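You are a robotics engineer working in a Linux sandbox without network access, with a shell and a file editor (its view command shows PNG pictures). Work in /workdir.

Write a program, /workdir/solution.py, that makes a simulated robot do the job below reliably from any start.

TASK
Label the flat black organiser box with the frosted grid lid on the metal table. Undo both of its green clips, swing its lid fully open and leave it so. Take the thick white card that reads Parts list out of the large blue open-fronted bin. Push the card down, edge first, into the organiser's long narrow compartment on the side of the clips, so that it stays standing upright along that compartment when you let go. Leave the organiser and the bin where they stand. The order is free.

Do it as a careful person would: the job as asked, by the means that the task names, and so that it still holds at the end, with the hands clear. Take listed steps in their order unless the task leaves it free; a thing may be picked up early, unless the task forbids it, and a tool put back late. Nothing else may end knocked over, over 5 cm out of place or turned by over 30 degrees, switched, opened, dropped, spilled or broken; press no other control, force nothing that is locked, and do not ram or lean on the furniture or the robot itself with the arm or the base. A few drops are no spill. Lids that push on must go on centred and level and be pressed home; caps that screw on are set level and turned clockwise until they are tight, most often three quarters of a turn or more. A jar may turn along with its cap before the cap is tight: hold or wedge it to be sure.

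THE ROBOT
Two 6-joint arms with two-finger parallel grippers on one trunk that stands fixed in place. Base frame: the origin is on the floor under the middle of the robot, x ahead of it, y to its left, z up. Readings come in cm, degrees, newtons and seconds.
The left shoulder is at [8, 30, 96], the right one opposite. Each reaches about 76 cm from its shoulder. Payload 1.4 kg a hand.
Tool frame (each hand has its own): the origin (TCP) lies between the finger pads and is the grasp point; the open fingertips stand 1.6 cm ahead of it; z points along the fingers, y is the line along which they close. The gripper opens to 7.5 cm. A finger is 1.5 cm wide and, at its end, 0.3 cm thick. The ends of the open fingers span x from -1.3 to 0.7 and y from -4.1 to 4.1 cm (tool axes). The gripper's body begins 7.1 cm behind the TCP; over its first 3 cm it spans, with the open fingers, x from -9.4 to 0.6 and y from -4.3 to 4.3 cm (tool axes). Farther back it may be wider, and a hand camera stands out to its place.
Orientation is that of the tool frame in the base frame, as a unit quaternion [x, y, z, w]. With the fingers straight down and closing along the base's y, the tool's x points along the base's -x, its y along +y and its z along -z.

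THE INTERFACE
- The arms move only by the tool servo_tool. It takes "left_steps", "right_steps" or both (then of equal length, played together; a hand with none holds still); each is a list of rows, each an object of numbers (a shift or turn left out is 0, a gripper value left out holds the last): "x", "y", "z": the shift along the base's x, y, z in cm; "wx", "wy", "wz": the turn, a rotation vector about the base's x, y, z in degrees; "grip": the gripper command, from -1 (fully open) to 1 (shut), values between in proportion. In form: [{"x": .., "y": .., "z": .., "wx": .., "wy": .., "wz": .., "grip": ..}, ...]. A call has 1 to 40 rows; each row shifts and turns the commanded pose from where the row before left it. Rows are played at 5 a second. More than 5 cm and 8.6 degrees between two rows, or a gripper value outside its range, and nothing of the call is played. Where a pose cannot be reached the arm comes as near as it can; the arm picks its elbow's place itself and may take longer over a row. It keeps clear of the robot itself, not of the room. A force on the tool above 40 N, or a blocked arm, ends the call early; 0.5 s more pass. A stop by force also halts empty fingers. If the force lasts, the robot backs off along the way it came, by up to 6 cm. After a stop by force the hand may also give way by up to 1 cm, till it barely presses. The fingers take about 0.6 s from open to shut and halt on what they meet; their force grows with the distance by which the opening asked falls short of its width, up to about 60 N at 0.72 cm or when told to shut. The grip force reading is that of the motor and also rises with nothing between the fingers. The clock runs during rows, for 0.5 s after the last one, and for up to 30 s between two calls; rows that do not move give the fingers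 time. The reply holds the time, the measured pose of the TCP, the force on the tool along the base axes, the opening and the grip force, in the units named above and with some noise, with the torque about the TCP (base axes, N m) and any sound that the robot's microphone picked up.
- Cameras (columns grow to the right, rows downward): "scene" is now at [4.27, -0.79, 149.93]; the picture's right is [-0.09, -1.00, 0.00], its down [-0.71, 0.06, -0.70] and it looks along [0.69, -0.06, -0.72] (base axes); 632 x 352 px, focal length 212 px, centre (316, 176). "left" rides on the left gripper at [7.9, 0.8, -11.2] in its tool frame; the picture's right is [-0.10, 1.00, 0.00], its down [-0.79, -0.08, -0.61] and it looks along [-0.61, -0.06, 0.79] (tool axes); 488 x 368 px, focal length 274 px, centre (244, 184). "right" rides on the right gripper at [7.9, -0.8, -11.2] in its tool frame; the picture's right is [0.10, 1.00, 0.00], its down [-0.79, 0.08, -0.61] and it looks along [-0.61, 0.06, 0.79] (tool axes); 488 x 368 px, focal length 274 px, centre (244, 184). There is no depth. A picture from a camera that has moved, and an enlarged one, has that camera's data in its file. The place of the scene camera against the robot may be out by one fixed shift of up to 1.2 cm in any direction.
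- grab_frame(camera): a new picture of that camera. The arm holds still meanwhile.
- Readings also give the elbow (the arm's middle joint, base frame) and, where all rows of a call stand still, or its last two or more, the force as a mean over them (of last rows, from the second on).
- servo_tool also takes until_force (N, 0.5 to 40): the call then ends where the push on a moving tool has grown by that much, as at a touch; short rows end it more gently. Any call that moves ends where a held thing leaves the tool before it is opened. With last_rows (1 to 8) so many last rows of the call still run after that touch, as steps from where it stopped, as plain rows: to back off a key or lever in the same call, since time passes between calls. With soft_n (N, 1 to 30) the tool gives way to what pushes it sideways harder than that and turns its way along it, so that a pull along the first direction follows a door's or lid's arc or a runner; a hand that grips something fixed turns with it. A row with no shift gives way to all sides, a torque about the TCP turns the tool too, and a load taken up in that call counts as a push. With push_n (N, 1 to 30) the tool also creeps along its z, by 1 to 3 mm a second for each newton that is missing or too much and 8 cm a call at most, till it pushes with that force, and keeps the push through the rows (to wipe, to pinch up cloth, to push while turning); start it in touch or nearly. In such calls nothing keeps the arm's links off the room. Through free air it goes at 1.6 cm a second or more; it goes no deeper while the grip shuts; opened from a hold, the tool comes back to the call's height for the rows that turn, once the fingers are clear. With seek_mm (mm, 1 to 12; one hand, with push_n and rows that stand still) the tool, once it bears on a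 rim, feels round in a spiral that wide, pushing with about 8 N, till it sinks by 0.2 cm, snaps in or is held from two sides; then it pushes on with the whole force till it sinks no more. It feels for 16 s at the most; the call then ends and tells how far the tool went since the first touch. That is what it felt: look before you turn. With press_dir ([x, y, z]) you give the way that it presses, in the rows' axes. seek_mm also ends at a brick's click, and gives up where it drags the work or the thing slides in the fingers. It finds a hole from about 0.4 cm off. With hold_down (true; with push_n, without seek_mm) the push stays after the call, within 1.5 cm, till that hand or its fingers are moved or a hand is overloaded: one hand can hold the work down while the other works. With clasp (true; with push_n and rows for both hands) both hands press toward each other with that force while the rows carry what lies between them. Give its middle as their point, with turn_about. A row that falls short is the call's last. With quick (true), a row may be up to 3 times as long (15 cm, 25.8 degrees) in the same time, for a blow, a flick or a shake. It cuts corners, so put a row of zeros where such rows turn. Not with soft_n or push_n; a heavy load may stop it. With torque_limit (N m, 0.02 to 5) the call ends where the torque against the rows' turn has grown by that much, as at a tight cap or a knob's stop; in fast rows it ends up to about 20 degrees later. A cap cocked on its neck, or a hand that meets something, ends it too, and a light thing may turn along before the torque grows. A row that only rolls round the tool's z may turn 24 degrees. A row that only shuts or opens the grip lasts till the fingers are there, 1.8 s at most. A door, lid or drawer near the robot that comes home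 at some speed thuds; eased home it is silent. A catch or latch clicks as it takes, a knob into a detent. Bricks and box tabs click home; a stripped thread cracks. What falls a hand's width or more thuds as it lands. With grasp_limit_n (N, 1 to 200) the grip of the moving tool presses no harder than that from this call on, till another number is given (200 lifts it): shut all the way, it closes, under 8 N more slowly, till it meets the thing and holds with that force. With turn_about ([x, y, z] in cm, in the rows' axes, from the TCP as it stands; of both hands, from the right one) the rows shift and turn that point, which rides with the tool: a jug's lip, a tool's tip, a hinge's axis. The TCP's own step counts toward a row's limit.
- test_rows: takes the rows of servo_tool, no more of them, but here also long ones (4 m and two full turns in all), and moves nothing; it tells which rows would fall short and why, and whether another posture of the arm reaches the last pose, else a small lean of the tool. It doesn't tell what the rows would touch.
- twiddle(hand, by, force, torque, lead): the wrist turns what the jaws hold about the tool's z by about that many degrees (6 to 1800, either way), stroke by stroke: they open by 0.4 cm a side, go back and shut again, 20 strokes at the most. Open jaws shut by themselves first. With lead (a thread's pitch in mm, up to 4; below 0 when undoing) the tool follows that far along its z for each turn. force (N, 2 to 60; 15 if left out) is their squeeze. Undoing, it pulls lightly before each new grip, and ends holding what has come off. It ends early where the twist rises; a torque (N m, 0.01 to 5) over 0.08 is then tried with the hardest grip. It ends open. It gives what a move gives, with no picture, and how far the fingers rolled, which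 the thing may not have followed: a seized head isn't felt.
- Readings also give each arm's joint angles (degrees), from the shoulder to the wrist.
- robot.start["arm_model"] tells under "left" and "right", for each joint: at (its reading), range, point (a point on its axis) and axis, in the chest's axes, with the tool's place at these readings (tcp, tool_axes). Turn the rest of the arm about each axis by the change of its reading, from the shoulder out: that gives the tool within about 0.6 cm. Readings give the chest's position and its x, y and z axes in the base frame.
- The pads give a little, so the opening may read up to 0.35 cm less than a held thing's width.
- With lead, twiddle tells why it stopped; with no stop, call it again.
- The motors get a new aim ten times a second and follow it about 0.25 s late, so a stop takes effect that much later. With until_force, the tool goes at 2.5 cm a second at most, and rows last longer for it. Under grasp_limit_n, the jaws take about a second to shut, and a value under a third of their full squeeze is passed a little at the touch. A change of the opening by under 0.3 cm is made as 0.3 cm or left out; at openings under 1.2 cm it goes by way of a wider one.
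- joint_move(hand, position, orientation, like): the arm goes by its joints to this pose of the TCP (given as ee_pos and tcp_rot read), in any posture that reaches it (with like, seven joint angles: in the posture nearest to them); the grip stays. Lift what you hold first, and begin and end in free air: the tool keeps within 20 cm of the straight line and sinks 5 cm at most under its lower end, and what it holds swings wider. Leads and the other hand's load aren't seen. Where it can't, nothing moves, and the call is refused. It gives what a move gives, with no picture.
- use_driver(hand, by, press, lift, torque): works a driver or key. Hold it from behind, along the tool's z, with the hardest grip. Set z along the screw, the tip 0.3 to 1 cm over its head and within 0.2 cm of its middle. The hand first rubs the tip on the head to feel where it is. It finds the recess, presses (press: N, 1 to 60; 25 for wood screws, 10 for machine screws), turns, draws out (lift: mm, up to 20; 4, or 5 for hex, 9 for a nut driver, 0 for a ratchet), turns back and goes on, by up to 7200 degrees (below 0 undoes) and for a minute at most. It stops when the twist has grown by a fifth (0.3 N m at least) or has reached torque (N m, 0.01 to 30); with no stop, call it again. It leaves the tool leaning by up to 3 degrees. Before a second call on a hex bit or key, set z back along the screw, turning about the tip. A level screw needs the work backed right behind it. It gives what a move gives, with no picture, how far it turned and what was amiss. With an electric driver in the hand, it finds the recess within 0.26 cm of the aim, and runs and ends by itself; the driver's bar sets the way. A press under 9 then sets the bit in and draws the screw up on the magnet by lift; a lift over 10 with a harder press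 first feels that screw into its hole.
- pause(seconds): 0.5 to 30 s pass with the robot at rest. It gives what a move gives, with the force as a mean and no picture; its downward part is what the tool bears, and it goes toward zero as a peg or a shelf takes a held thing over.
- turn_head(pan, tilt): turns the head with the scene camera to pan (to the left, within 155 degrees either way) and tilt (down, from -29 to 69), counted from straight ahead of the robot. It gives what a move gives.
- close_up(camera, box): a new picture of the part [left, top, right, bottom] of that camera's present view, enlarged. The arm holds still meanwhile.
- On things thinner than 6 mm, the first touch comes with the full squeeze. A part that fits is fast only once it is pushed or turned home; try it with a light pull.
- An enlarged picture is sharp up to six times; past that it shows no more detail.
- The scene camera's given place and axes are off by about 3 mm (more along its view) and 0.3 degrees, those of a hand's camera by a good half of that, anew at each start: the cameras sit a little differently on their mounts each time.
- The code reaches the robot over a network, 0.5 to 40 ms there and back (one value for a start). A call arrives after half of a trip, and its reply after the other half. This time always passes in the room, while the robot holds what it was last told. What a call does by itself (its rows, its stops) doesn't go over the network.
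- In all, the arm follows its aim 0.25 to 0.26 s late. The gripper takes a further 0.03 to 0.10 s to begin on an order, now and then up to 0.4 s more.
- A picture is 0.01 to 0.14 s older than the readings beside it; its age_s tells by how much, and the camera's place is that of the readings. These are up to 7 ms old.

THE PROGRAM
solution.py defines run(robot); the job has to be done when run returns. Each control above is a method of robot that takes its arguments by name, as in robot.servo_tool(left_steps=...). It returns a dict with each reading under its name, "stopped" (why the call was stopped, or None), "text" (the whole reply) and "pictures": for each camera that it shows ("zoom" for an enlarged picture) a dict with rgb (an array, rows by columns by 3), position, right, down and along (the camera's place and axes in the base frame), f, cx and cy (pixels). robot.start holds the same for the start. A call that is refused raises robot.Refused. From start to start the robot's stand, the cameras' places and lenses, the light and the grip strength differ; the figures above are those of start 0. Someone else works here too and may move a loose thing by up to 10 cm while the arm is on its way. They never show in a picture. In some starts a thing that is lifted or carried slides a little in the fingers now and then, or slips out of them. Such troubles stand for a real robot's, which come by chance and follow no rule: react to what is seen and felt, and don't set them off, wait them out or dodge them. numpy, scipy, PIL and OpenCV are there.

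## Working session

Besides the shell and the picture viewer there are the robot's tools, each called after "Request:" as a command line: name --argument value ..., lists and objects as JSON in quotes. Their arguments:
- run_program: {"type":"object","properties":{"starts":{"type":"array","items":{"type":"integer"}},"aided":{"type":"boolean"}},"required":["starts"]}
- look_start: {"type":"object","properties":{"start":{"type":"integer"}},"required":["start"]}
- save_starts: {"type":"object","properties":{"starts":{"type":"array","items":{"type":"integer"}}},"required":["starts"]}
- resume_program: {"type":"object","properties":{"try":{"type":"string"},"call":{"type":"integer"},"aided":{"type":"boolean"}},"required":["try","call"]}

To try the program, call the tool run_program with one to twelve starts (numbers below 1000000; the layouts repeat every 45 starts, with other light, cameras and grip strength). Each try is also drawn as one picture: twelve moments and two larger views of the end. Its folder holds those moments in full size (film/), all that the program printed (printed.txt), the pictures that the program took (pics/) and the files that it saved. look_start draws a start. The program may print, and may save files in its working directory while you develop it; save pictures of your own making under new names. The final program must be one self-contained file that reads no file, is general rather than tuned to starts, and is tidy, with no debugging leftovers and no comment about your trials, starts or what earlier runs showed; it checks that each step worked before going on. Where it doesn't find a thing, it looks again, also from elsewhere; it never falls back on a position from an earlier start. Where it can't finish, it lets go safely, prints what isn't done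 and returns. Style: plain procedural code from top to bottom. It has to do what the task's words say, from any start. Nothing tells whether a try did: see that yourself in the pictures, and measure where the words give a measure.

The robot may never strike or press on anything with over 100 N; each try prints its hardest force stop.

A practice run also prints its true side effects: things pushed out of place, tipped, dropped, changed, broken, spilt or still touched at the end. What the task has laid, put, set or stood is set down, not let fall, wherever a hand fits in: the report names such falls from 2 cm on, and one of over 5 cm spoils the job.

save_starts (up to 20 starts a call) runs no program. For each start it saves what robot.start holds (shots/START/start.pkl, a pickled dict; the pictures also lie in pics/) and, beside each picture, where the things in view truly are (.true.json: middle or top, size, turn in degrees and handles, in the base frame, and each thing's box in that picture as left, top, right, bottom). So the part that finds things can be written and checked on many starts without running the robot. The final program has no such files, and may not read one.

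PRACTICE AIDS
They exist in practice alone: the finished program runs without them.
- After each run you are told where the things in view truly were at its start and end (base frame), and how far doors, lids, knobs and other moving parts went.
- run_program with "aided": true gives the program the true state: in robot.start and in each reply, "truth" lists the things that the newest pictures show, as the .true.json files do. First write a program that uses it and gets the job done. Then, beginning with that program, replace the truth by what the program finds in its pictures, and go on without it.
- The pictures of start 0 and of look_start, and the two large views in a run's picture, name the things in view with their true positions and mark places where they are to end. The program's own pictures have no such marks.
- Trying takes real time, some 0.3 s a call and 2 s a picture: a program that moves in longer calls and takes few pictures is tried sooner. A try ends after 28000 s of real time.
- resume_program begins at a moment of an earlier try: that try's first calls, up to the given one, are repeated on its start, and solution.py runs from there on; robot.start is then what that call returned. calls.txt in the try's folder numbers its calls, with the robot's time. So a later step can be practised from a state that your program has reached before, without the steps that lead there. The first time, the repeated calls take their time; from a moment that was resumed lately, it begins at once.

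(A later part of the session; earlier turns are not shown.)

Request:
run_program --starts '[88,91,78,66,70]' --aided true

```text
start 88: the program ran to its end; ended at 188 s after 165 calls; force stops 0; side effects: none; picture: runs/047_start88/film.png
truly, at the start (base frame, cm): near organiser front clip middle [50.7, -18.0, 89.3], turned to 0.0 degrees (shut 0.0, open 75.0); near organiser rear clip middle [50.7, -2.0, 89.3], turned to 0.0 degrees (shut 0.0, open 75.0); near organiser lid middle [58.6, -10.0, 90.4], turned to -0.0 degrees (shut 0.0, open 105.0); parts manual middle [61.1, 13.9, 93.6], turned -91.0 degrees; near organiser compartment top [55.3, -10.0, 85.4], turned 0.0 degrees; stacking bin middle [61.2, 22.0, 91.2], turned -91.0 degrees; parts organiser middle [59.0, -10.0, 87.5], turned 0.0 degrees; front pull cord middle [78.7, -17.5, 86.1]; cabinet latch middle [47.6, 59.7, 59.5], turned to -0.0 degrees (shut 0.0, open 90.0); round flask middle [81.8, 39.5, 91.8], turned -90.0 degrees; control cabinet door middle [48.0, 37.1, 47.0], turned to 0.0 degrees (shut 0.0, open 115.0)
truly, at the end (base frame, cm): near organiser front clip middle [50.2, -18.0, 87.0], turned to 75.0 degrees (shut 0.0, open 75.0); near organiser rear clip middle [50.0, -2.0, 87.0], turned to 75.0 degrees (shut 0.0, open 75.0); near organiser lid middle [69.5, -9.7, 97.8], turned to 105.0 degrees (shut 0.0, open 105.0); parts manual middle [55.4, -10.2, 93.6], turned 179.0 degrees; near organiser compartment top [56.2, -9.9, 85.4], turned 1.0 degrees; stacking bin middle [61.2, 22.0, 91.2], turned -90.0 degrees
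truly, parts that move: near organiser front clip turns from 0 (shut) to 75 (open) degrees: 0 at the start, 0 to 75 on the way, 75 at the end; near organiser rear clip turns from 0 (shut) to 75 (open) degrees: 0 at the start, 0 to 75 on the way, 75 at the end; near organiser lid turns from 0 (shut) to 105 (open) degrees: -0 at the start, -0 to 105 on the way, 105 at the end; cabinet latch turns from 0 (shut) to 90 (open) degrees: -0 at the start, -0 to -0 on the way, -0 at the end; control cabinet door turns from 0 (shut) to 115 (open) degrees: 0 at the start, 0 to 0 on the way, 0 at the end; waffle iron lid turns from 0 (shut) to 100 (open) degrees: -0 at the start, -0 to -0 on the way, -0 at the end; browning dial turns from 0 (shut) to 240 (open) degrees: 0 at the start, 0 to 0 on the way, 0 at the end
The clips are undone, the lid is open and the card stands in the organiser.

start 91: the program ran to its end; ended at 203 s after 173 calls; force stops 0; side effects: none; picture: runs/047_start91/film.png
truly, at the start (base frame, cm): near organiser front clip middle [45.7, -23.0, 89.3], turned to 0.0 degrees (shut 0.0, open 75.0); near organiser rear clip middle [45.7, -7.0, 89.3], turned to 0.0 degrees (shut 0.0, open 75.0); near organiser lid middle [53.6, -15.0, 90.4], turned to -0.0 degrees (shut 0.0, open 105.0); parts manual middle [56.0, 8.9, 93.6], turned -90.0 degrees; parts organiser middle [54.0, -15.0, 87.5], turned 0.0 degrees; stacking bin middle [56.0, 17.0, 91.2], turned -90.0 degrees; front pull cord middle [73.7, -22.5, 86.1]; lid pull block middle [78.5, -21.2, 86.8], turned -90.0 degrees; cabinet latch middle [42.6, 54.7, 59.5], turned to -0.0 degrees (shut 0.0, open 90.0); rear pull cord middle [80.5, -21.0, 86.2]; control cabinet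 door middle [43.0, 32.1, 47.0], turned to 0.0 degrees (shut 0.0, open 115.0)
truly, at the end (base frame, cm): near organiser front clip middle [46.4, -23.0, 87.0], turned to 75.0 degrees (shut 0.0, open 75.0); near organiser rear clip middle [45.2, -7.1, 87.0], turned to 75.0 degrees (shut 0.0, open 75.0); near organiser lid middle [65.1, -13.6, 97.8], turned to 105.0 degrees (shut 0.0, open 105.0); parts manual middle [52.6, -14.9, 93.6], turned -174.0 degrees; near organiser compartment top [51.9, -14.6, 85.4], turned 4.0 degrees; stacking bin middle [56.0, 17.0, 91.2], turned -90.0 degrees; parts organiser middle [55.6, -14.3, 87.5], turned 4.0 degrees
truly, parts that move: near organiser front clip turns from 0 (shut) to 75 (open) degrees: 0 at the start, 0 to 75 on the way, 75 at the end; near organiser rear clip turns from 0 (shut) to 75 (open) degrees: 0 at the start, 0 to 75 on the way, 75 at the end; near organiser lid turns from 0 (shut) to 105 (open) degrees: -0 at the start, -0 to 105 on the way, 105 at the end; cabinet latch turns from 0 (shut) to 90 (open) degrees: -0 at the start, -0 to -0 on the way, -0 at the end; control cabinet door turns from 0 (shut) to 115 (open) degrees: 0 at the start, 0 to 0 on the way, 0 at the end; waffle iron lid turns from 0 (shut) to 100 (open) degrees: -0 at the start, -0 to -0 on the way, -0 at the end; browning dial turns from 0 (shut) to 240 (open) degrees: 0 at the start, 0 to 0 on the way, 0 at the end
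The clips are undone, the lid is open and the card stands in the organiser.

start 78: the program ran to its end; ended at 200 s after 172 calls; force stops 0; side effects: none; picture: runs/047_start78/film.png
truly, at the start (base frame, cm): near organiser front clip middle [50.7, -18.0, 89.3], turned to 0.0 degrees (shut 0.0, open 75.0); near organiser rear clip middle [50.7, -2.0, 89.3], turned to 0.0 degrees (shut 0.0, open 75.0); near organiser lid middle [58.6, -10.0, 90.4], turned to -0.0 degrees (shut 0.0, open 105.0); parts manual middle [61.0, 13.9, 93.6], turned -90.0 degrees; near organiser compartment top [55.3, -10.0, 85.4], turned 0.0 degrees; stacking bin middle [61.0, 22.0, 91.2], turned -90.0 degrees; parts organiser middle [59.0, -10.0, 87.5], turned 0.0 degrees; front pull cord middle [78.7, -17.5, 86.1]; cabinet latch middle [47.6, 59.7, 59.5], turned to -0.0 degrees (shut 0.0, open 90.0); control cabinet door middle [48.0, 37.1, 47.0], turned to 0.0 degrees (shut 0.0, open 115.0); round flask middle [81.8, 39.5, 91.8], turned -90.0 degrees
truly, at the end (base frame, cm): near organiser front clip middle [49.8, -18.0, 87.0], turned to 75.0 degrees (shut 0.0, open 75.0); near organiser rear clip middle [49.5, -2.0, 87.0], turned to 75.0 degrees (shut 0.0, open 75.0); near organiser lid middle [69.1, -9.6, 97.8], turned to 105.0 degrees (shut 0.0, open 105.0); parts manual middle [56.3, -10.3, 93.6], turned -179.0 degrees; near organiser compartment top [55.8, -9.8, 85.4], turned 1.0 degrees; stacking bin middle [61.0, 22.0, 91.2], turned -90.0 degrees
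truly, parts that move: near organiser front clip turns from 0 (shut) to 75 (open) degrees: 0 at the start, 0 to 75 on the way, 75 at the end; near organiser rear clip turns from 0 (shut) to 75 (open) degrees: 0 at the start, 0 to 75 on the way, 75 at the end; near organiser lid turns from 0 (shut) to 105 (open) degrees: -0 at the start, -0 to 105 on the way, 105 at the end; cabinet latch turns from 0 (shut) to 90 (open) degrees: -0 at the start, -0 to -0 on the way, -0 at the end; control cabinet door turns from 0 (shut) to 115 (open) degrees: 0 at the start, 0 to 0 on the way, 0 at the end; waffle iron lid turns from 0 (shut) to 100 (open) degrees: -0 at the start, -0 to -0 on the way, -0 at the end; browning dial turns from 0 (shut) to 240 (open) degrees: 0 at the start, 0 to 0 on the way, 0 at the end
The clips are undone, the lid is open and the card stands in the organiser.

start 66: the program ran to its end; ended at 201 s after 171 calls; force stops 0; side effects: none; picture: runs/047_start66/film.png
truly, at the start (base frame, cm): near organiser front clip middle [45.7, -23.0, 89.3], turned to 0.0 degrees (shut 0.0, open 75.0); near organiser rear clip middle [45.7, -7.0, 89.3], turned to 0.0 degrees (shut 0.0, open 75.0); near organiser lid middle [53.6, -15.0, 90.4], turned to -0.0 degrees (shut 0.0, open 105.0); parts manual middle [56.0, 8.9, 93.6], turned -90.0 degrees; parts organiser middle [54.0, -15.0, 87.5], turned 0.0 degrees; stacking bin middle [56.0, 17.0, 91.2], turned -90.0 degrees; front pull cord middle [73.7, -22.5, 86.1]; cabinet latch middle [42.6, 54.7, 59.5], turned to -0.0 degrees (shut 0.0, open 90.0); lid pull block middle [78.5, -21.2, 86.8], turned -90.0 degrees; rear pull cord middle [80.5, -21.0, 86.2]; control cabinet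 door middle [43.0, 32.1, 47.0], turned to 0.0 degrees (shut 0.0, open 115.0)
truly, at the end (base frame, cm): near organiser front clip middle [46.0, -23.4, 87.0], turned to 75.0 degrees (shut 0.0, open 75.0); near organiser rear clip middle [44.9, -7.5, 87.0], turned to 75.0 degrees (shut 0.0, open 75.0); near organiser lid middle [64.8, -14.0, 97.8], turned to 105.0 degrees (shut 0.0, open 105.0); parts manual middle [52.2, -15.2, 93.6], turned -176.0 degrees; near organiser compartment top [51.6, -15.0, 85.4], turned 4.0 degrees; stacking bin middle [56.0, 17.0, 91.2], turned -90.0 degrees; parts organiser middle [55.3, -14.7, 87.5], turned 4.0 degrees
truly, parts that move: near organiser front clip turns from 0 (shut) to 75 (open) degrees: 0 at the start, 0 to 75 on the way, 75 at the end; near organiser rear clip turns from 0 (shut) to 75 (open) degrees: 0 at the start, 0 to 75 on the way, 75 at the end; near organiser lid turns from 0 (shut) to 105 (open) degrees: -0 at the start, -0 to 105 on the way, 105 at the end; cabinet latch turns from 0 (shut) to 90 (open) degrees: -0 at the start, -0 to -0 on the way, -0 at the end; control cabinet door turns from 0 (shut) to 115 (open) degrees: 0 at the start, 0 to 0 on the way, 0 at the end; waffle iron lid turns from 0 (shut) to 100 (open) degrees: -0 at the start, -0 to -0 on the way, -0 at the end; browning dial turns from 0 (shut) to 240 (open) degrees: 0 at the start, 0 to 0 on the way, 0 at the end
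The clips are undone, the lid is open and the card stands in the organiser.

start 70: the program ran to its end; ended at 290 s after 246 calls; force stops 0; side effects: none; picture: runs/047_start70/film.png
truly, at the start (base frame, cm): near organiser front clip middle [40.7, -13.0, 89.3], turned to 0.0 degrees (shut 0.0, open 75.0); near organiser rear clip middle [40.7, 3.0, 89.3], turned to 0.0 degrees (shut 0.0, open 75.0); near organiser lid middle [48.6, -5.0, 90.4], turned to -0.0 degrees (shut 0.0, open 105.0); parts manual middle [51.0, 18.9, 93.6], turned -90.0 degrees; stacking bin middle [51.0, 27.0, 91.2], turned -90.0 degrees; parts organiser middle [49.0, -5.0, 87.5], turned 0.0 degrees; front pull cord middle [68.7, -12.5, 86.1]; lid pull block middle [73.5, -11.2, 86.8], turned -90.0 degrees; waffle iron lid middle [79.5, -29.6, 92.5], turned to -0.0 degrees (shut 0.0, open 100.0); waffle iron middle [79.9, -29.6, 87.7], turned -90.0 degrees; rear pull cord middle [75.5, -11.0, 86.2]; browning dial middle [80.5, -29.6, 95.4], turned to 0.0 degrees (shut 0.0, open 240.0); paper towel middle [82.8, -29.0, 85.0], its own corners [[65.8, -18.0, 85.0], [65.8, -40.0, 85.0], [99.8, -40.0, 85.0], [99.8, -18.0, 85.0]], 100% lying open; round flask middle [71.8, 44.5, 91.8], turned -90.0 degrees; control cabinet door middle [38.0, 42.1, 47.0], turned to 0.0 degrees (shut 0.0, open 115.0)
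truly, at the end (base frame, cm): near organiser front clip middle [40.5, -13.0, 87.0], turned to 75.0 degrees (shut 0.0, open 75.0); near organiser rear clip middle [40.1, 3.0, 87.0], turned to 75.0 degrees (shut 0.0, open 75.0); near organiser lid middle [59.7, -4.5, 97.8], turned to 105.0 degrees (shut 0.0, open 105.0); parts manual middle [46.7, -5.2, 93.6], turned -178.0 degrees; near organiser compartment top [46.5, -4.8, 85.4], turned 1.0 degrees; stacking bin middle [51.0, 27.0, 91.2], turned -90.0 degrees; parts organiser middle [50.1, -4.8, 87.5], turned 1.0 degrees
truly, parts that move: near organiser front clip turns from 0 (shut) to 75 (open) degrees: 0 at the start, 0 to 75 on the way, 75 at the end; near organiser rear clip turns from 0 (shut) to 75 (open) degrees: 0 at the start, 0 to 75 on the way, 75 at the end; near organiser lid turns from 0 (shut) to 105 (open) degrees: -0 at the start, -0 to 105 on the way, 105 at the end; waffle iron lid turns from 0 (shut) to 100 (open) degrees: -0 at the start, -0 to -0 on the way, -0 at the end; browning dial turns from 0 (shut) to 240 (open) degrees: 0 at the start, 0 to 0 on the way, 0 at the end; control cabinet door turns from 0 (shut) to 115 (open) degrees: 0 at the start, 0 to 0 on the way, 0 at the end
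Looking again: the fingers missed the clip
Looking again: the fingers missed the clip
Looking again: the left hand was stopped: stopped in row 5 (right hand): the arm was blocked; the commanded pose is now the measured one
The clips are undone, the lid is open and the card stands in the organiser.
```

```bash
cd /workdir; grep -vE '   [;._]' runs/047_start70/trace.txt | cut -c1-175 | head -60; grep -h stance runs/047_start{88,91,78,66}/trace.txt | cut -c1-62 | paste - - | head -12
```

```text
    5 find_organiser [48.4  -4.55 85.95] 0.4 [-0.02  0.15] | org [49.0, -5.0, 87.5] 0.0 0 clips 0.0 0.0 lid -0.0
   17 sight right greenness [-1.07 -0.08  1.39 -0.81 -0.67  1.04] 0.98
   28 sight right greenness [-1.11 -0.06  1.4  -0.83 -0.69  1.01] 0.98
   44 PRINT Looking again: the fingers missed the clip
   44 NOTE ['park'] left hand out of reach, approached as far as the arm can: row 4 (row 4: the arm would meet the other arm; short by 0.6 cm and 0.0 degrees) the left forearm
   52 find_organiser [48.43 -4.54 85.93] 0.3 [0.09 0.57] | org [49.0, -5.0, 87.5] 0.0 0 clips 0.0 0.0 lid -0.0
   63 sight right greenness [-1.12 -0.05  1.32 -0.81 -0.91  1.06] 0.97
   74 sight right greenness [-1.15 -0.04  1.33 -0.82 -0.9   1.07] 0.97
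   90 PRINT Looking again: the fingers missed the clip
   90 NOTE ['park'] left hand out of reach, approached as far as the arm can: row 4 (row 4: the arm would meet the other arm; short by 2.6 cm and 0.0 degrees) the left forearm
   92 PRINT Looking again: the left hand was stopped: stopped in row 5 (right hand): the arm was blocked; the commanded pose is now the measured one
   92 NOTE ['park'] left hand out of reach, approached as far as the arm can: row 2 (row 2: the arm would meet the other arm; short by 2.5 cm and 0.0 degrees) the left forearm
  100 find_organiser [48.47 -4.52 85.92] 0.3 [0.52 1.1 ] | org [49.1, -5.0, 87.5] 0.0 0 clips 0.0 0.0 lid -0.0
  111 sight right greenness [-1.15 -0.04  1.28 -0.8  -1.29  1.12] 0.98
  122 sight right greenness [-1.19 -0.03  1.28 -0.82 -1.39  1.09] 0.99
  129    , right 1 2.5 | clips -0.0 0.0 org [49.1, -5.0, 87.5] 0.0 0 [-1.4, -1.0, 6.8]
  131    , right 3 3.5 | clips 0.8 0.0 org [49.1, -5.0, 87.5] 0.0 0 [4.6, 1.6, 5.7]
  132    , right 4 4.5 | clips 1.1 0.0 org [49.1, -5.0, 87.5] 0.0 0 [2.6, -3.5, 3.2]
  133    , right 5 5.5 | clips 1.3 0.0 org [49.1, -5.0, 87.5] 0.0 0 [4.2, 0.0, 5.6]
  134    , right 5 6.5 | clips 1.4 0.0 org [49.1, -5.0, 87.5] 0.0 0 [4.7, -1.4, 5.8]
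  134    , right 8 7.5 | clips 1.7 0.0 org [49.1, -5.0, 87.5] 0.0 0 [3.2, -5.1, 4.0]
  135    , right 8 8.5 | clips 2.2 0.0 org [49.1, -5.0, 87.5] 0.0 0 [6.8, -0.5, 6.1]
  136    , right 10 9.5 | clips 2.5 0.0 org [49.1, -5.0, 87.5] 0.0 0 [6.4, -2.1, 5.4]
  138    , right 55 2 | clips 53.5 0.0 org [49.1, -5.0, 87.5] 0.0 0 [1.3, -0.4, 1.5]
  139    , right 75 2 | clips 75.0 0.0 org [49.1, -5.0, 87.5] 0.0 0 [0.5, 3.2, 5.8]
  140    , right 80 2 | clips 75.0 0.0 org [49.2, -4.9, 87.5] 0.0 0 [-7.8, -2.6, 13.6]
  141    , right 80 3 | clips 75.0 0.0 org [49.3, -4.8, 87.5] 1.0 0 [-3.3, -2.3, 11.5]
  142    , right 83 4 | clips 75.0 0.0 org [49.3, -4.8, 87.5] 1.0 0 [-6.3, -2.8, 11.9]
  158 find_organiser [48.71 -4.35 85.99] 1.3 [75.4  0.7] | org [49.4, -4.8, 87.5] 1.0 0 clips 75.0 0.0 lid -0.0
  170 sight left greenness [-1.04 -0.33  1.43  0.74 -2.65 -2.04] 0.98
  182 sight left greenness [-1.04 -0.35  1.42  0.72 -2.61 -2.1 ] 0.98
  189    , left 1 2.5 | clips 75.0 0.1 org [49.4, -4.8, 87.5] 1.0 0 [-2.0, 1.5, 0.2]
  190    , left 6 2 | clips 75.0 2.4 org [49.4, -4.8, 87.5] 1.0 0 [4.6, -1.8, 1.7]
  191    , left 8 3 | clips 75.0 4.5 org [49.4, -4.8, 87.5] 1.0 0 [5.6, -4.1, 1.9]
  192    , left 10 4 | clips 75.0 5.2 org [49.4, -4.8, 87.5] 1.0 0 [4.9, -2.2, 1.8]
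  192    , left 11 5 | clips 75.0 7.0 org [49.4, -4.8, 87.5] 1.0 0 [6.4, -3.4, 2.1]
  194    , left 29 2 | clips 75.0 24.9 org [49.4, -4.8, 87.5] 1.0 0 [4.2, -2.5, 0.3]
  195    , left 48 2 | clips 75.0 44.2 org [49.4, -4.8, 87.5] 1.0 0 [3.9, -4.0, 1.5]
  196    , left 65 2 | clips 75.0 59.6 org [49.4, -4.8, 87.5] 1.0 0 [3.1, -2.2, 0.8]
  197    , left 78 2 | clips 75.0 72.0 org [49.4, -4.8, 87.5] 1.0 0 [2.6, -2.1, 3.3]
  198    , left 83 2 | clips 75.0 75.0 org [49.4, -4.8, 87.5] 1.0 0 [-0.8, 2.8, 4.5]
  199    , left 84 3 | clips 75.0 75.0 org [49.4, -4.8, 87.5] 1.0 0 [-1.4, -1.8, 5.9]
  199    , left 84 4 | clips 75.0 75.0 org [49.4, -4.8, 87.5] 1.0 0 [-2.6, 2.5, 5.3]
  200    , left 85 5 | clips 75.0 75.0 org [49.4, -4.8, 87.5] 1.0 0 [-2.3, 1.3, 6.6]
  215 find_organiser [48.75 -4.33 85.93] 1.3 [75.37 75.5 ] | org [49.4, -4.8, 87.5] 1.0 0 clips 75.0 75.0 lid -0.0
  215 find_organiser [48.75 -4.33 85.93] 1.3 [75.29 75.77] | org [49.4, -4.8, 87.5] 1.0 0 clips 75.0 75.0 lid -0.0
  215 lid_angle 0
  215 lid_angle 0
  222 sight right greenness [-1.05  0.22  1.38 -1.13  0.03  0.47] 0.97
  225 sight right greenness [-1.2   0.28  1.31 -1.2  -0.06  0.25] 0.96
  250 find_organiser [49.5  -4.3  85.96] 1.9 [75.46 75.75] | org [50.1, -4.7, 87.5] 1.0 0 clips 75.0 75.0 lid 105.0
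  250 lid_angle 105
  250 find_organiser [49.49 -4.31 85.95] 1.9 [75.48 76.21] | org [50.1, -4.7, 87.5] 1.0 0 clips 75.0 75.0 lid 105.0
  250 find_bin_and_card [50.41 27.53 85.95] 0.3 [50.17 19.29 86.35] [-0.41 -0.    0.38] 0.94 | bin [51.0, 27.0, 91.2] -90.0 card [51.0, 18.9, 93.6] -90.0 0 [85.4, 101.9]
  255 confirm 106
  258 sight left blueness [0.01 0.03 2.2  1.9  0.8  0.01] 1.0
  272 see_held_card moved in hand [-0.78  0.18  1.15] [ 7.15 -2.62 -0.14]
  272 stance [-3.85 -1.77 11.01] [-5.48 -2.09 -0.1 ] | card [46.0, -5.9, 104.2] -179.0 6 [95.2, 113.1]
  275 see_held_card moved in hand [ 0.08  0.02 -0.16] [-0.08  0.18  0.01]
  275 stance [-3.24 -0.38  1.6 ] [ 0.29  0.43 -0.11] | card [46.9, -5.3, 94.9] -178.0 1 [86.6, 103.2]
  170 stance [-2.89 -1.56  8.18] [-15.73   7.33  -2.68] | card	  173 stance [-4.23 -0.32  0.63] [ 0.82  0.1  -2.5 ] | card [5
  176 stance [-4.46 -0.19  0.55] [ 0.98  0.7  -2.1 ] | card [5	  179 stance [-4.39 -0.23  0.4 ] [ 0.31 -0.31 -2.24] | card [5
  188 stance [-4.41 -0.23  0.45] [ 0.19 -0.59 -2.15] | card [5	  183 stance [-4.05 -2.39 10.75] [-11.8   -0.57  -1.44] | card
  187 stance [-2.96 -0.27  1.38] [-0.28  0.1   0.54] | card [5	  190 stance [-3.04 -0.38  0.51] [-0.13  0.65  0.95] | card [5
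  193 stance [-2.95 -0.43  0.37] [-0.18  0.14  0.92] | card [5	  203 stance [-3.01 -0.42  0.46] [-0.28  0.07  0.86] | card [5
  181 stance [-3.17  0.39  7.77] [-1.06 -0.34 -1.24] | card [5	  184 stance [-3.25 -0.41  1.66] [ 0.04  0.07 -0.5 ] | card [5
  187 stance [-3.06 -0.5   0.43] [-0.1  -0.42  0.01] | card [5	  191 stance [-2.99 -0.52  0.31] [-0.09 -0.13 -0.  ] | card [5
  200 stance [-3.04 -0.51  0.38] [-0.18 -0.31  0.01] | card [5	  181 stance [-2.73 -1.17  8.88] [-12.56   3.04   0.45] | card
  184 stance [-2.9  -0.24  1.73] [ 0.43 -0.51 -0.3 ] | card [5	  188 stance [-3.03 -0.18  0.61] [ 0.67 -0.24 -0.17] | card [5
  191 stance [-2.89 -0.3   0.27] [ 0.21 -0.12 -0.16] | card [5	  201 stance [-2.95 -0.3   0.4 ] [-0.18 -0.47 -0.28] | card [5
```

```bash
cd /workdir; ls; ls dev; wc dev/sol.py; sed -n 1,330p dev/sol.py
```

```text
dev
pics
runs
shots
solution.py
start0
tmp
cal.py
cal1.py
cal2.py
cliplast.py
dbg.py
e1.py
e2.py
e3.py
e4.py
e5.py
e6.py
e7.py
force_drop.py
force_fail.py
k2.py
k3.py
k4.py
k5.py
k6.py
k7.py
k8.py
kin.py
last.sh
lib.py
logs.py
mont.py
p1.py
parts.py
probe.py
slides.py
sol.py
sol_021.py
sol_027.py
sol_029.py
sol_044.py
sum.sh
t1.py
t10.py
t2.py
t20.py
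t21.py
t22.py
t23.py
t3.py
t4.py
t5.py
t6.py
t7.py
t8.py
t9.py
vis.py
  782  4171 33865 dev/sol.py
"""Undo the organiser's clips, swing its lid open and stand the "Parts list" card in it.

Lengths are in cm, angles in degrees. The organiser's own frame has its origin on the
table under its middle, x from the clips toward the hinge and z up.
"""
import itertools

import cv2
import numpy as np
from scipy.ndimage import gaussian_filter1d, map_coordinates
from scipy.optimize import least_squares
from scipy.spatial.transform import Rotation


# ---------------------------------------------------------------- geometry

def turned(x=0, y=0, z=0):
    return Rotation.from_rotvec([x, y, z], degrees=True).as_matrix()


def turn_between(start, end):
    return Rotation.from_matrix(end @ start.T).as_rotvec(degrees=True)


def pointing(pitch, yaw=0, roll=0):
    """Tool axes with the fingers swung forward from straight down by pitch."""
    return turned(z=yaw) @ turned(y=-pitch) @ np.diag([-1.0, 1, -1]) @ turned(z=roll)


def cuboid(x, y, z):
    return np.array(list(itertools.product(x, y, z)), float)


def on(thing, points):
    """Points of a thing's own frame in the base frame."""
    return np.asarray(points, float) @ thing["axes"].T + thing["origin"]


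def upright(x, y, z, yaw):
    return {"origin": np.array([x, y, z]), "axes": turned(z=yaw), "yaw": yaw}


EDGES = [(a, a | bit) for a in range(8) for bit in (1, 2, 4) if not a & bit]
CLIP_Y = (-8, 8)
CLIP_PIVOT = np.array([-7.8, 0, 2.5])
CLIP = np.array([cuboid((-8.95, -8.57), (-2, 2), (2.13, 2.87)),
                 cuboid((-8.95, -8.67), (-2, 2), (5.1, 6.4)),
                 cuboid((-8.95, -7.67), (-2, 2), (6.35, 6.53)),
                 cuboid((-8.95, -8.67), (-2, -1.29), (2.8, 5.2)),
                 cuboid((-8.95, -8.67), (1.29, 2), (2.8, 5.2)),
                 cuboid((-8.7, -7.7), (-2, -1.29), (2.13, 2.87)),
                 cuboid((-8.7, -7.7), (1.29, 2), (2.13, 2.87))])
LID_PIVOT = np.array([7.4, 0, 5.3])
LID_GRID = np.vstack([np.linspace([x, -10, 0.55], [x, 10, 0.55], 30) for x in (-11.1, -7.4, -3.7)]
                     + [np.linspace([-13, y, 0.55], [-2, y, 0.55], 15) for y in 3.6 * np.arange(-2.5, 3)])
LID_CELLS = cuboid(3.7 * np.arange(-3.5, 0), 3.6 * np.arange(-2, 3), [0.55])
COMPARTMENT_X = -3.7
FLOOR_Z = 0.4
RIM_Z = 5.0
BIN = cuboid((-10.3, 10.3), (-11.55, 7.5), (0, 12.5))[None]

# The card's frame: origin in the middle of its lower edge, the lettered face toward -x.
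CARD_EDGES = np.array([cuboid((-0.6, 0.6), (-7.5, 7.5), (16.45, 16.5)),
                       cuboid((-0.6, 0.6), (7.45, 7.5), (8, 16.5))])
LETTERS = np.array([[-0.6, y, z] for y, z in (
    (4.91, 11.48), (1.50, 10.61), (-0.77, 10.92), (-2.76, 10.99), (-5.07, 10.71),
    (3.01, 5.57), (1.55, 5.05), (1.56, 7.14), (-0.63, 5.04), (-2.90, 5.33))])
CARD_GRIP = np.array([0, 2.7, 14.8])
CARD_WEIGHT = 2.0
LIFT = 16


def clip_solids(box, angles):
    return on(box, np.concatenate([(CLIP - CLIP_PIVOT) @ turned(y=-angle).T + CLIP_PIVOT + [0, y, 0]
                                   for angle, y in zip(angles, CLIP_Y)]))


def on_lid(angle, points):
    """Points given from the hinge of the shut lid, in the organiser's frame."""
    return np.asarray(points, float) @ turned(y=angle).T + LID_PIVOT


# ---------------------------------------------------------------- arms

SIDE = {"left": 1, "right": -1}
JOINT_STIFFNESS = np.array([80, 80, 80, 80, 10, 10, 10.0])
MOST_GIVE = 6.5
readings = {}


def tool(hand):
    return (np.array(readings[hand + "_ee_pos"]),
            Rotation.from_quat(readings[hand + "_tcp_rot"]).as_matrix())


def play(robot, hand, rows, **options):
    readings.update(robot.servo_tool(**{hand + "_steps": rows}, **options))
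    if readings["stopped"]:
        raise RuntimeError(f"the {hand} hand was stopped: {readings['stopped']}")


def shift(robot, hand, by, turn=(0, 0, 0), step=3.0):
    count = int(max(np.linalg.norm(by) / step, np.linalg.norm(turn) / 7)) + 1
    row = dict(zip(("x", "y", "z", "wx", "wy", "wz"), (np.r_[by, turn] / count).tolist()))
    for first in range(0, count, 40):
        play(robot, hand, [row] * min(40, count - first))


def move(robot, hand, position, axes, passes=1, step=3.0):
    """Go to a pose; further passes take out what the soft joints leave of the error."""
    for _ in range(passes):
        now, now_axes = tool(hand)
        shift(robot, hand, position - now, turn_between(now_axes, axes), step)


def grip(robot, hand, gap, force=200):
    play(robot, hand, [{"grip": 1 - gap / 3.75}], grasp_limit_n=force)


def posture(model, angles):
    """The tool's place and axes at these joint angles, and each joint's axis and a point on it."""
    turn, offset, axes, points = np.eye(3), np.zeros(3), [], []
    for axis, point, rest, angle in zip(np.array(model["axis"]), np.array(model["point"]), model["at"], angles):
        axes.append(turn @ axis)
        points.append(turn @ point + offset)
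        joint = turned(*axis * (angle - rest))
        offset, turn = offset + turn @ (point - joint @ point), turn @ joint
    return turn @ model["tcp"] + offset, turn @ np.transpose(model["tool_axes"]), axes, points


def give_for(robot, hand, force):
    """Shift and turn of the command that make the soft arm push with this force at its tips.

    The push is cut down where the arm would lag so far that it counts as blocked.
    """
    model, angles = robot.start["arm_model"][hand], readings[hand + "_joint angles"]
    position, axes, joint_axes, joint_points = posture(model, angles)
    levers = np.cross(joint_axes, position + 1.6 * axes[:, 2] - joint_points)
    bend = levers @ force / 100 / JOINT_STIFFNESS
    bend *= min(1, MOST_GIVE / np.linalg.norm(bend @ levers))
    bent, bent_axes, _, _ = posture(model, angles + np.degrees(bend))
    return bent - position, turn_between(axes, bent_axes)


def touch_down(robot, hand):
    """Lower the hand in short steps till it no longer follows them."""
    shift(robot, hand, [0, 0, -1.5], step=0.5)
    for height in tool(hand)[0][2] - 0.7 * np.arange(1, 12):
        shift(robot, hand, [0, 0, -0.7], step=0.4)
        if tool(hand)[0][2] > height + 0.5:
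            return
    raise RuntimeError(f"the {hand} hand touches nothing")


def pitch_to_reach(hand, position, least):
    """The farther from its shoulder a hand works, the flatter it has to point."""
    distance = np.hypot(position[0] - 8, position[1] - 30 * SIDE[hand])
    return float(np.clip(2.4 * (distance - 39), least, 65))


def park(robot, hand):
    home = np.array([27, 38 * SIDE[hand], 104.0])
    position, axes = tool(hand)
    if np.linalg.norm(position - home) < 3:
        return
    if position[0] > 33 and abs(position[1]) < 28:
        move(robot, hand, np.array([31, position[1], max(position[2], 102)]), axes)
    move(robot, hand, home, pointing(45))


# ---------------------------------------------------------------- pictures

def picture(robot, camera):
    return robot.grab_frame(camera=camera)["pictures"][camera]


def scene_views(robot):
    """Scene pictures from one head pose after the other, for as long as more are wanted."""
    for pan, tilt in ((0, 50), (25, 55), (-25, 55), (0, 35)):
        if np.abs(np.subtract(readings["head pan, tilt"], (pan, tilt))).max() > 2:
            readings.update(robot.turn_head(pan=pan, tilt=tilt))
        yield picture(robot, "scene")


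def close_up(robot, whole, points):
    """An enlarged scene picture that holds these points."""
    pixels = project(whole, points).reshape(-1, 2)
    size = np.array(whole["rgb"].shape[1::-1])
    half = size * np.clip((np.ptp(pixels, axis=0) / size).max(), 1 / 6, 1) / 2
    middle = np.clip((pixels.min(0) + pixels.max(0)) / 2, half, size - half)
    box = np.r_[middle - half, middle + half].round().astype(int).tolist()
    return robot.close_up(camera="scene", box=box)["pictures"]["zoom"]


def project(pic, points):
    seen = (points - pic["position"]) @ np.array([pic["right"], pic["down"], pic["along"]]).T
    return pic["f"] * seen[..., :2] / np.maximum(seen[..., 2:], 1) + [pic["cx"] - 0.5, pic["cy"] - 0.5]


def ray(pic, pixel):
    across = (np.asarray(pixel) + 0.5 - [pic["cx"], pic["cy"]]) / pic["f"]
    return across @ np.array([pic["right"], pic["down"]]) + pic["along"]


def sample(image, pixels, order=1):
    return map_coordinates(image, [pixels[..., 1], pixels[..., 0]], order=order, mode="nearest")


def draw(pic, solids):
    mask = np.zeros(pic["rgb"].shape[:2], np.uint8)
    for corners in project(pic, solids):
        cv2.fillConvexPoly(mask, cv2.convexHull(np.round(corners * 16).astype(np.int32)), 1, shift=4)
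    return mask


def colours(pic, blur=0.8):
    return cv2.split(cv2.GaussianBlur(pic["rgb"].astype(np.float32), (0, 0), blur))


def greenness(pic):
    red, green, blue = colours(pic, 0.1)
    return np.maximum(np.minimum(green - red, 4 * (green - blue) + 20), 0)


def green_mask(pic):
    red, green, blue = colours(pic)
    return ((green > 1.6 * red + 15) & (green > 1.05 * blue)).astype(np.uint8)


def blue_mask(pic):
    red, green, blue = colours(pic)
    return (blue > 1.7 * np.maximum(red, green) + 6).astype(np.uint8)


def blueness(pic):
    red, green, blue = colours(pic, 0.1)
    return 150 * np.maximum(blue - np.maximum(red, green), 0) / (blue + 20)


def whiteness(pic):
    return pic["rgb"].min(2).astype(np.float32)


def white_in_bin(pic):
    """Whiteness inside the outline of the largest blue patch."""
    contours, _ = cv2.findContours(blue_mask(pic), cv2.RETR_EXTERNAL, cv2.CHAIN_APPROX_SIMPLE)
    inside = np.zeros(pic["rgb"].shape[:2], np.uint8)
    if contours:
        cv2.fillConvexPoly(inside, cv2.convexHull(max(contours, key=cv2.contourArea)), 1)
    return whiteness(pic) * cv2.erode(inside, np.ones((5, 5)))


def patches(mask, least, most=np.inf):
    """Middles of a mask's patches of this size, the largest first."""
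    _, _, stats, middles = cv2.connectedComponentsWithStats(mask.astype(np.uint8))
    areas = stats[:, cv2.CC_STAT_AREA]
    return middles[[i for i in np.argsort(-areas) if i and least < areas[i] < most]]


def outline(pic, solids):
    """Points on the solids' silhouette: as blends of their corners, in pixels, and their normals."""
    corners = project(pic, solids).reshape(-1, 2)
    blends, normals = [np.zeros((0, len(corners)))], [np.zeros((0, 2))]
    for first, (a, b) in itertools.product(range(0, len(corners), 8), EDGES):
        along = corners[first + b] - corners[first + a]
        count = int(min(np.linalg.norm(along), 400) / 4)
        if count:
            blend = np.zeros((count, len(corners)))
            blend[:, first + a] = (np.arange(count) + 0.5) / count
            blend[:, first + b] = 1 - blend[:, first + a]
            blends.append(blend)
            normals.append(np.tile([along[1], -along[0]] / np.linalg.norm(along), (count, 1)))
    blends, normals, mask = np.vstack(blends), np.vstack(normals), draw(pic, solids)
    pixels = project(pic, blends @ solids.reshape(-1, 3))
    outward = sample(mask, pixels - 1.6 * normals, 0).astype(int) - sample(mask, pixels + 1.6 * normals, 0)
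    keep = (outward != 0) & (pixels > 3).all(1) & (pixels < np.array(mask.shape[::-1]) - 4).all(1)
    return blends[keep], pixels[keep], (normals * outward[:, None])[keep]


def fit(pic, image, model, guess, spread, start=None, reaches=(20, 14, 10, 7, 5, 3, 3)):
    """Tune a model's figures till its silhouette lies where the image falls off.

    Gives the figures and the share of the silhouette that found its edge.
    """
    figures = np.array(guess if start is None else start, float)
    prior = 1 / np.square(spread)
    for reach in reaches:
        blends, pixels, normals = outline(pic, model(figures))
        if len(pixels) < 20:
            return figures, 0.0
        offsets = np.arange(-reach, reach + 0.1, 0.25)
        profiles = sample(image, pixels[:, None] + offsets[:, None] * normals[:, None])
        fall = -4 * gaussian_filter1d(profiles, 3, axis=1, order=1, mode="nearest")
        edges = pixels + offsets[np.argmax(fall * np.exp(-0.5 * (offsets / reach) ** 2), 1), None] * normals
        found = fall.max(1) > 4

        def misfit(values):
            return ((project(pic, blends @ model(values).reshape(-1, 3)) - edges) * normals).sum(1)[found]

        for _ in range(3):
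            errors = misfit(figures)
            slopes = np.array([misfit(figures + nudge) - errors for nudge in 0.01 * np.eye(len(figures))]) / 0.01
            weighted = slopes * 0.25 / (1 + (4 * errors / reach) ** 2)
            figures -= np.linalg.solve(weighted @ slopes.T + np.diag(prior),
                                       weighted @ errors + prior * (figures - guess))
    return figures, (abs(misfit(figures)) < 1.2).sum() / len(pixels)


def contrast(pic, image, solids):
    """How much brighter the image is on the solids than round about them."""
    shape = draw(pic, solids)
    ring = cv2.dilate(shape, np.ones((15, 15), np.uint8)) - shape
    return cv2.mean(image, shape)[0] - cv2.mean(image, ring)[0] if ring.any() else 0


def best_shift(pic, image, solids, reach, step):
    """The shift across the view at which the solids have the most contrast."""
    steps = np.arange(-reach, reach + step / 2, step)
    shifts = np.array(list(itertools.product(steps, steps))) @ [pic["right"], pic["down"]]
    return max(shifts, key=lambda by: contrast(pic, image, solids + by))


def overlap(pic, mask, solids):
    """How well the solids cover the mask round about them, from 0 to 1."""
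    shape = draw(pic, solids)
    near = cv2.dilate(shape, np.ones((31, 31), np.uint8))
    return (shape & mask).sum() / max((shape | mask & near).sum(), 1)


# ---------------------------------------------------------------- finding things
```

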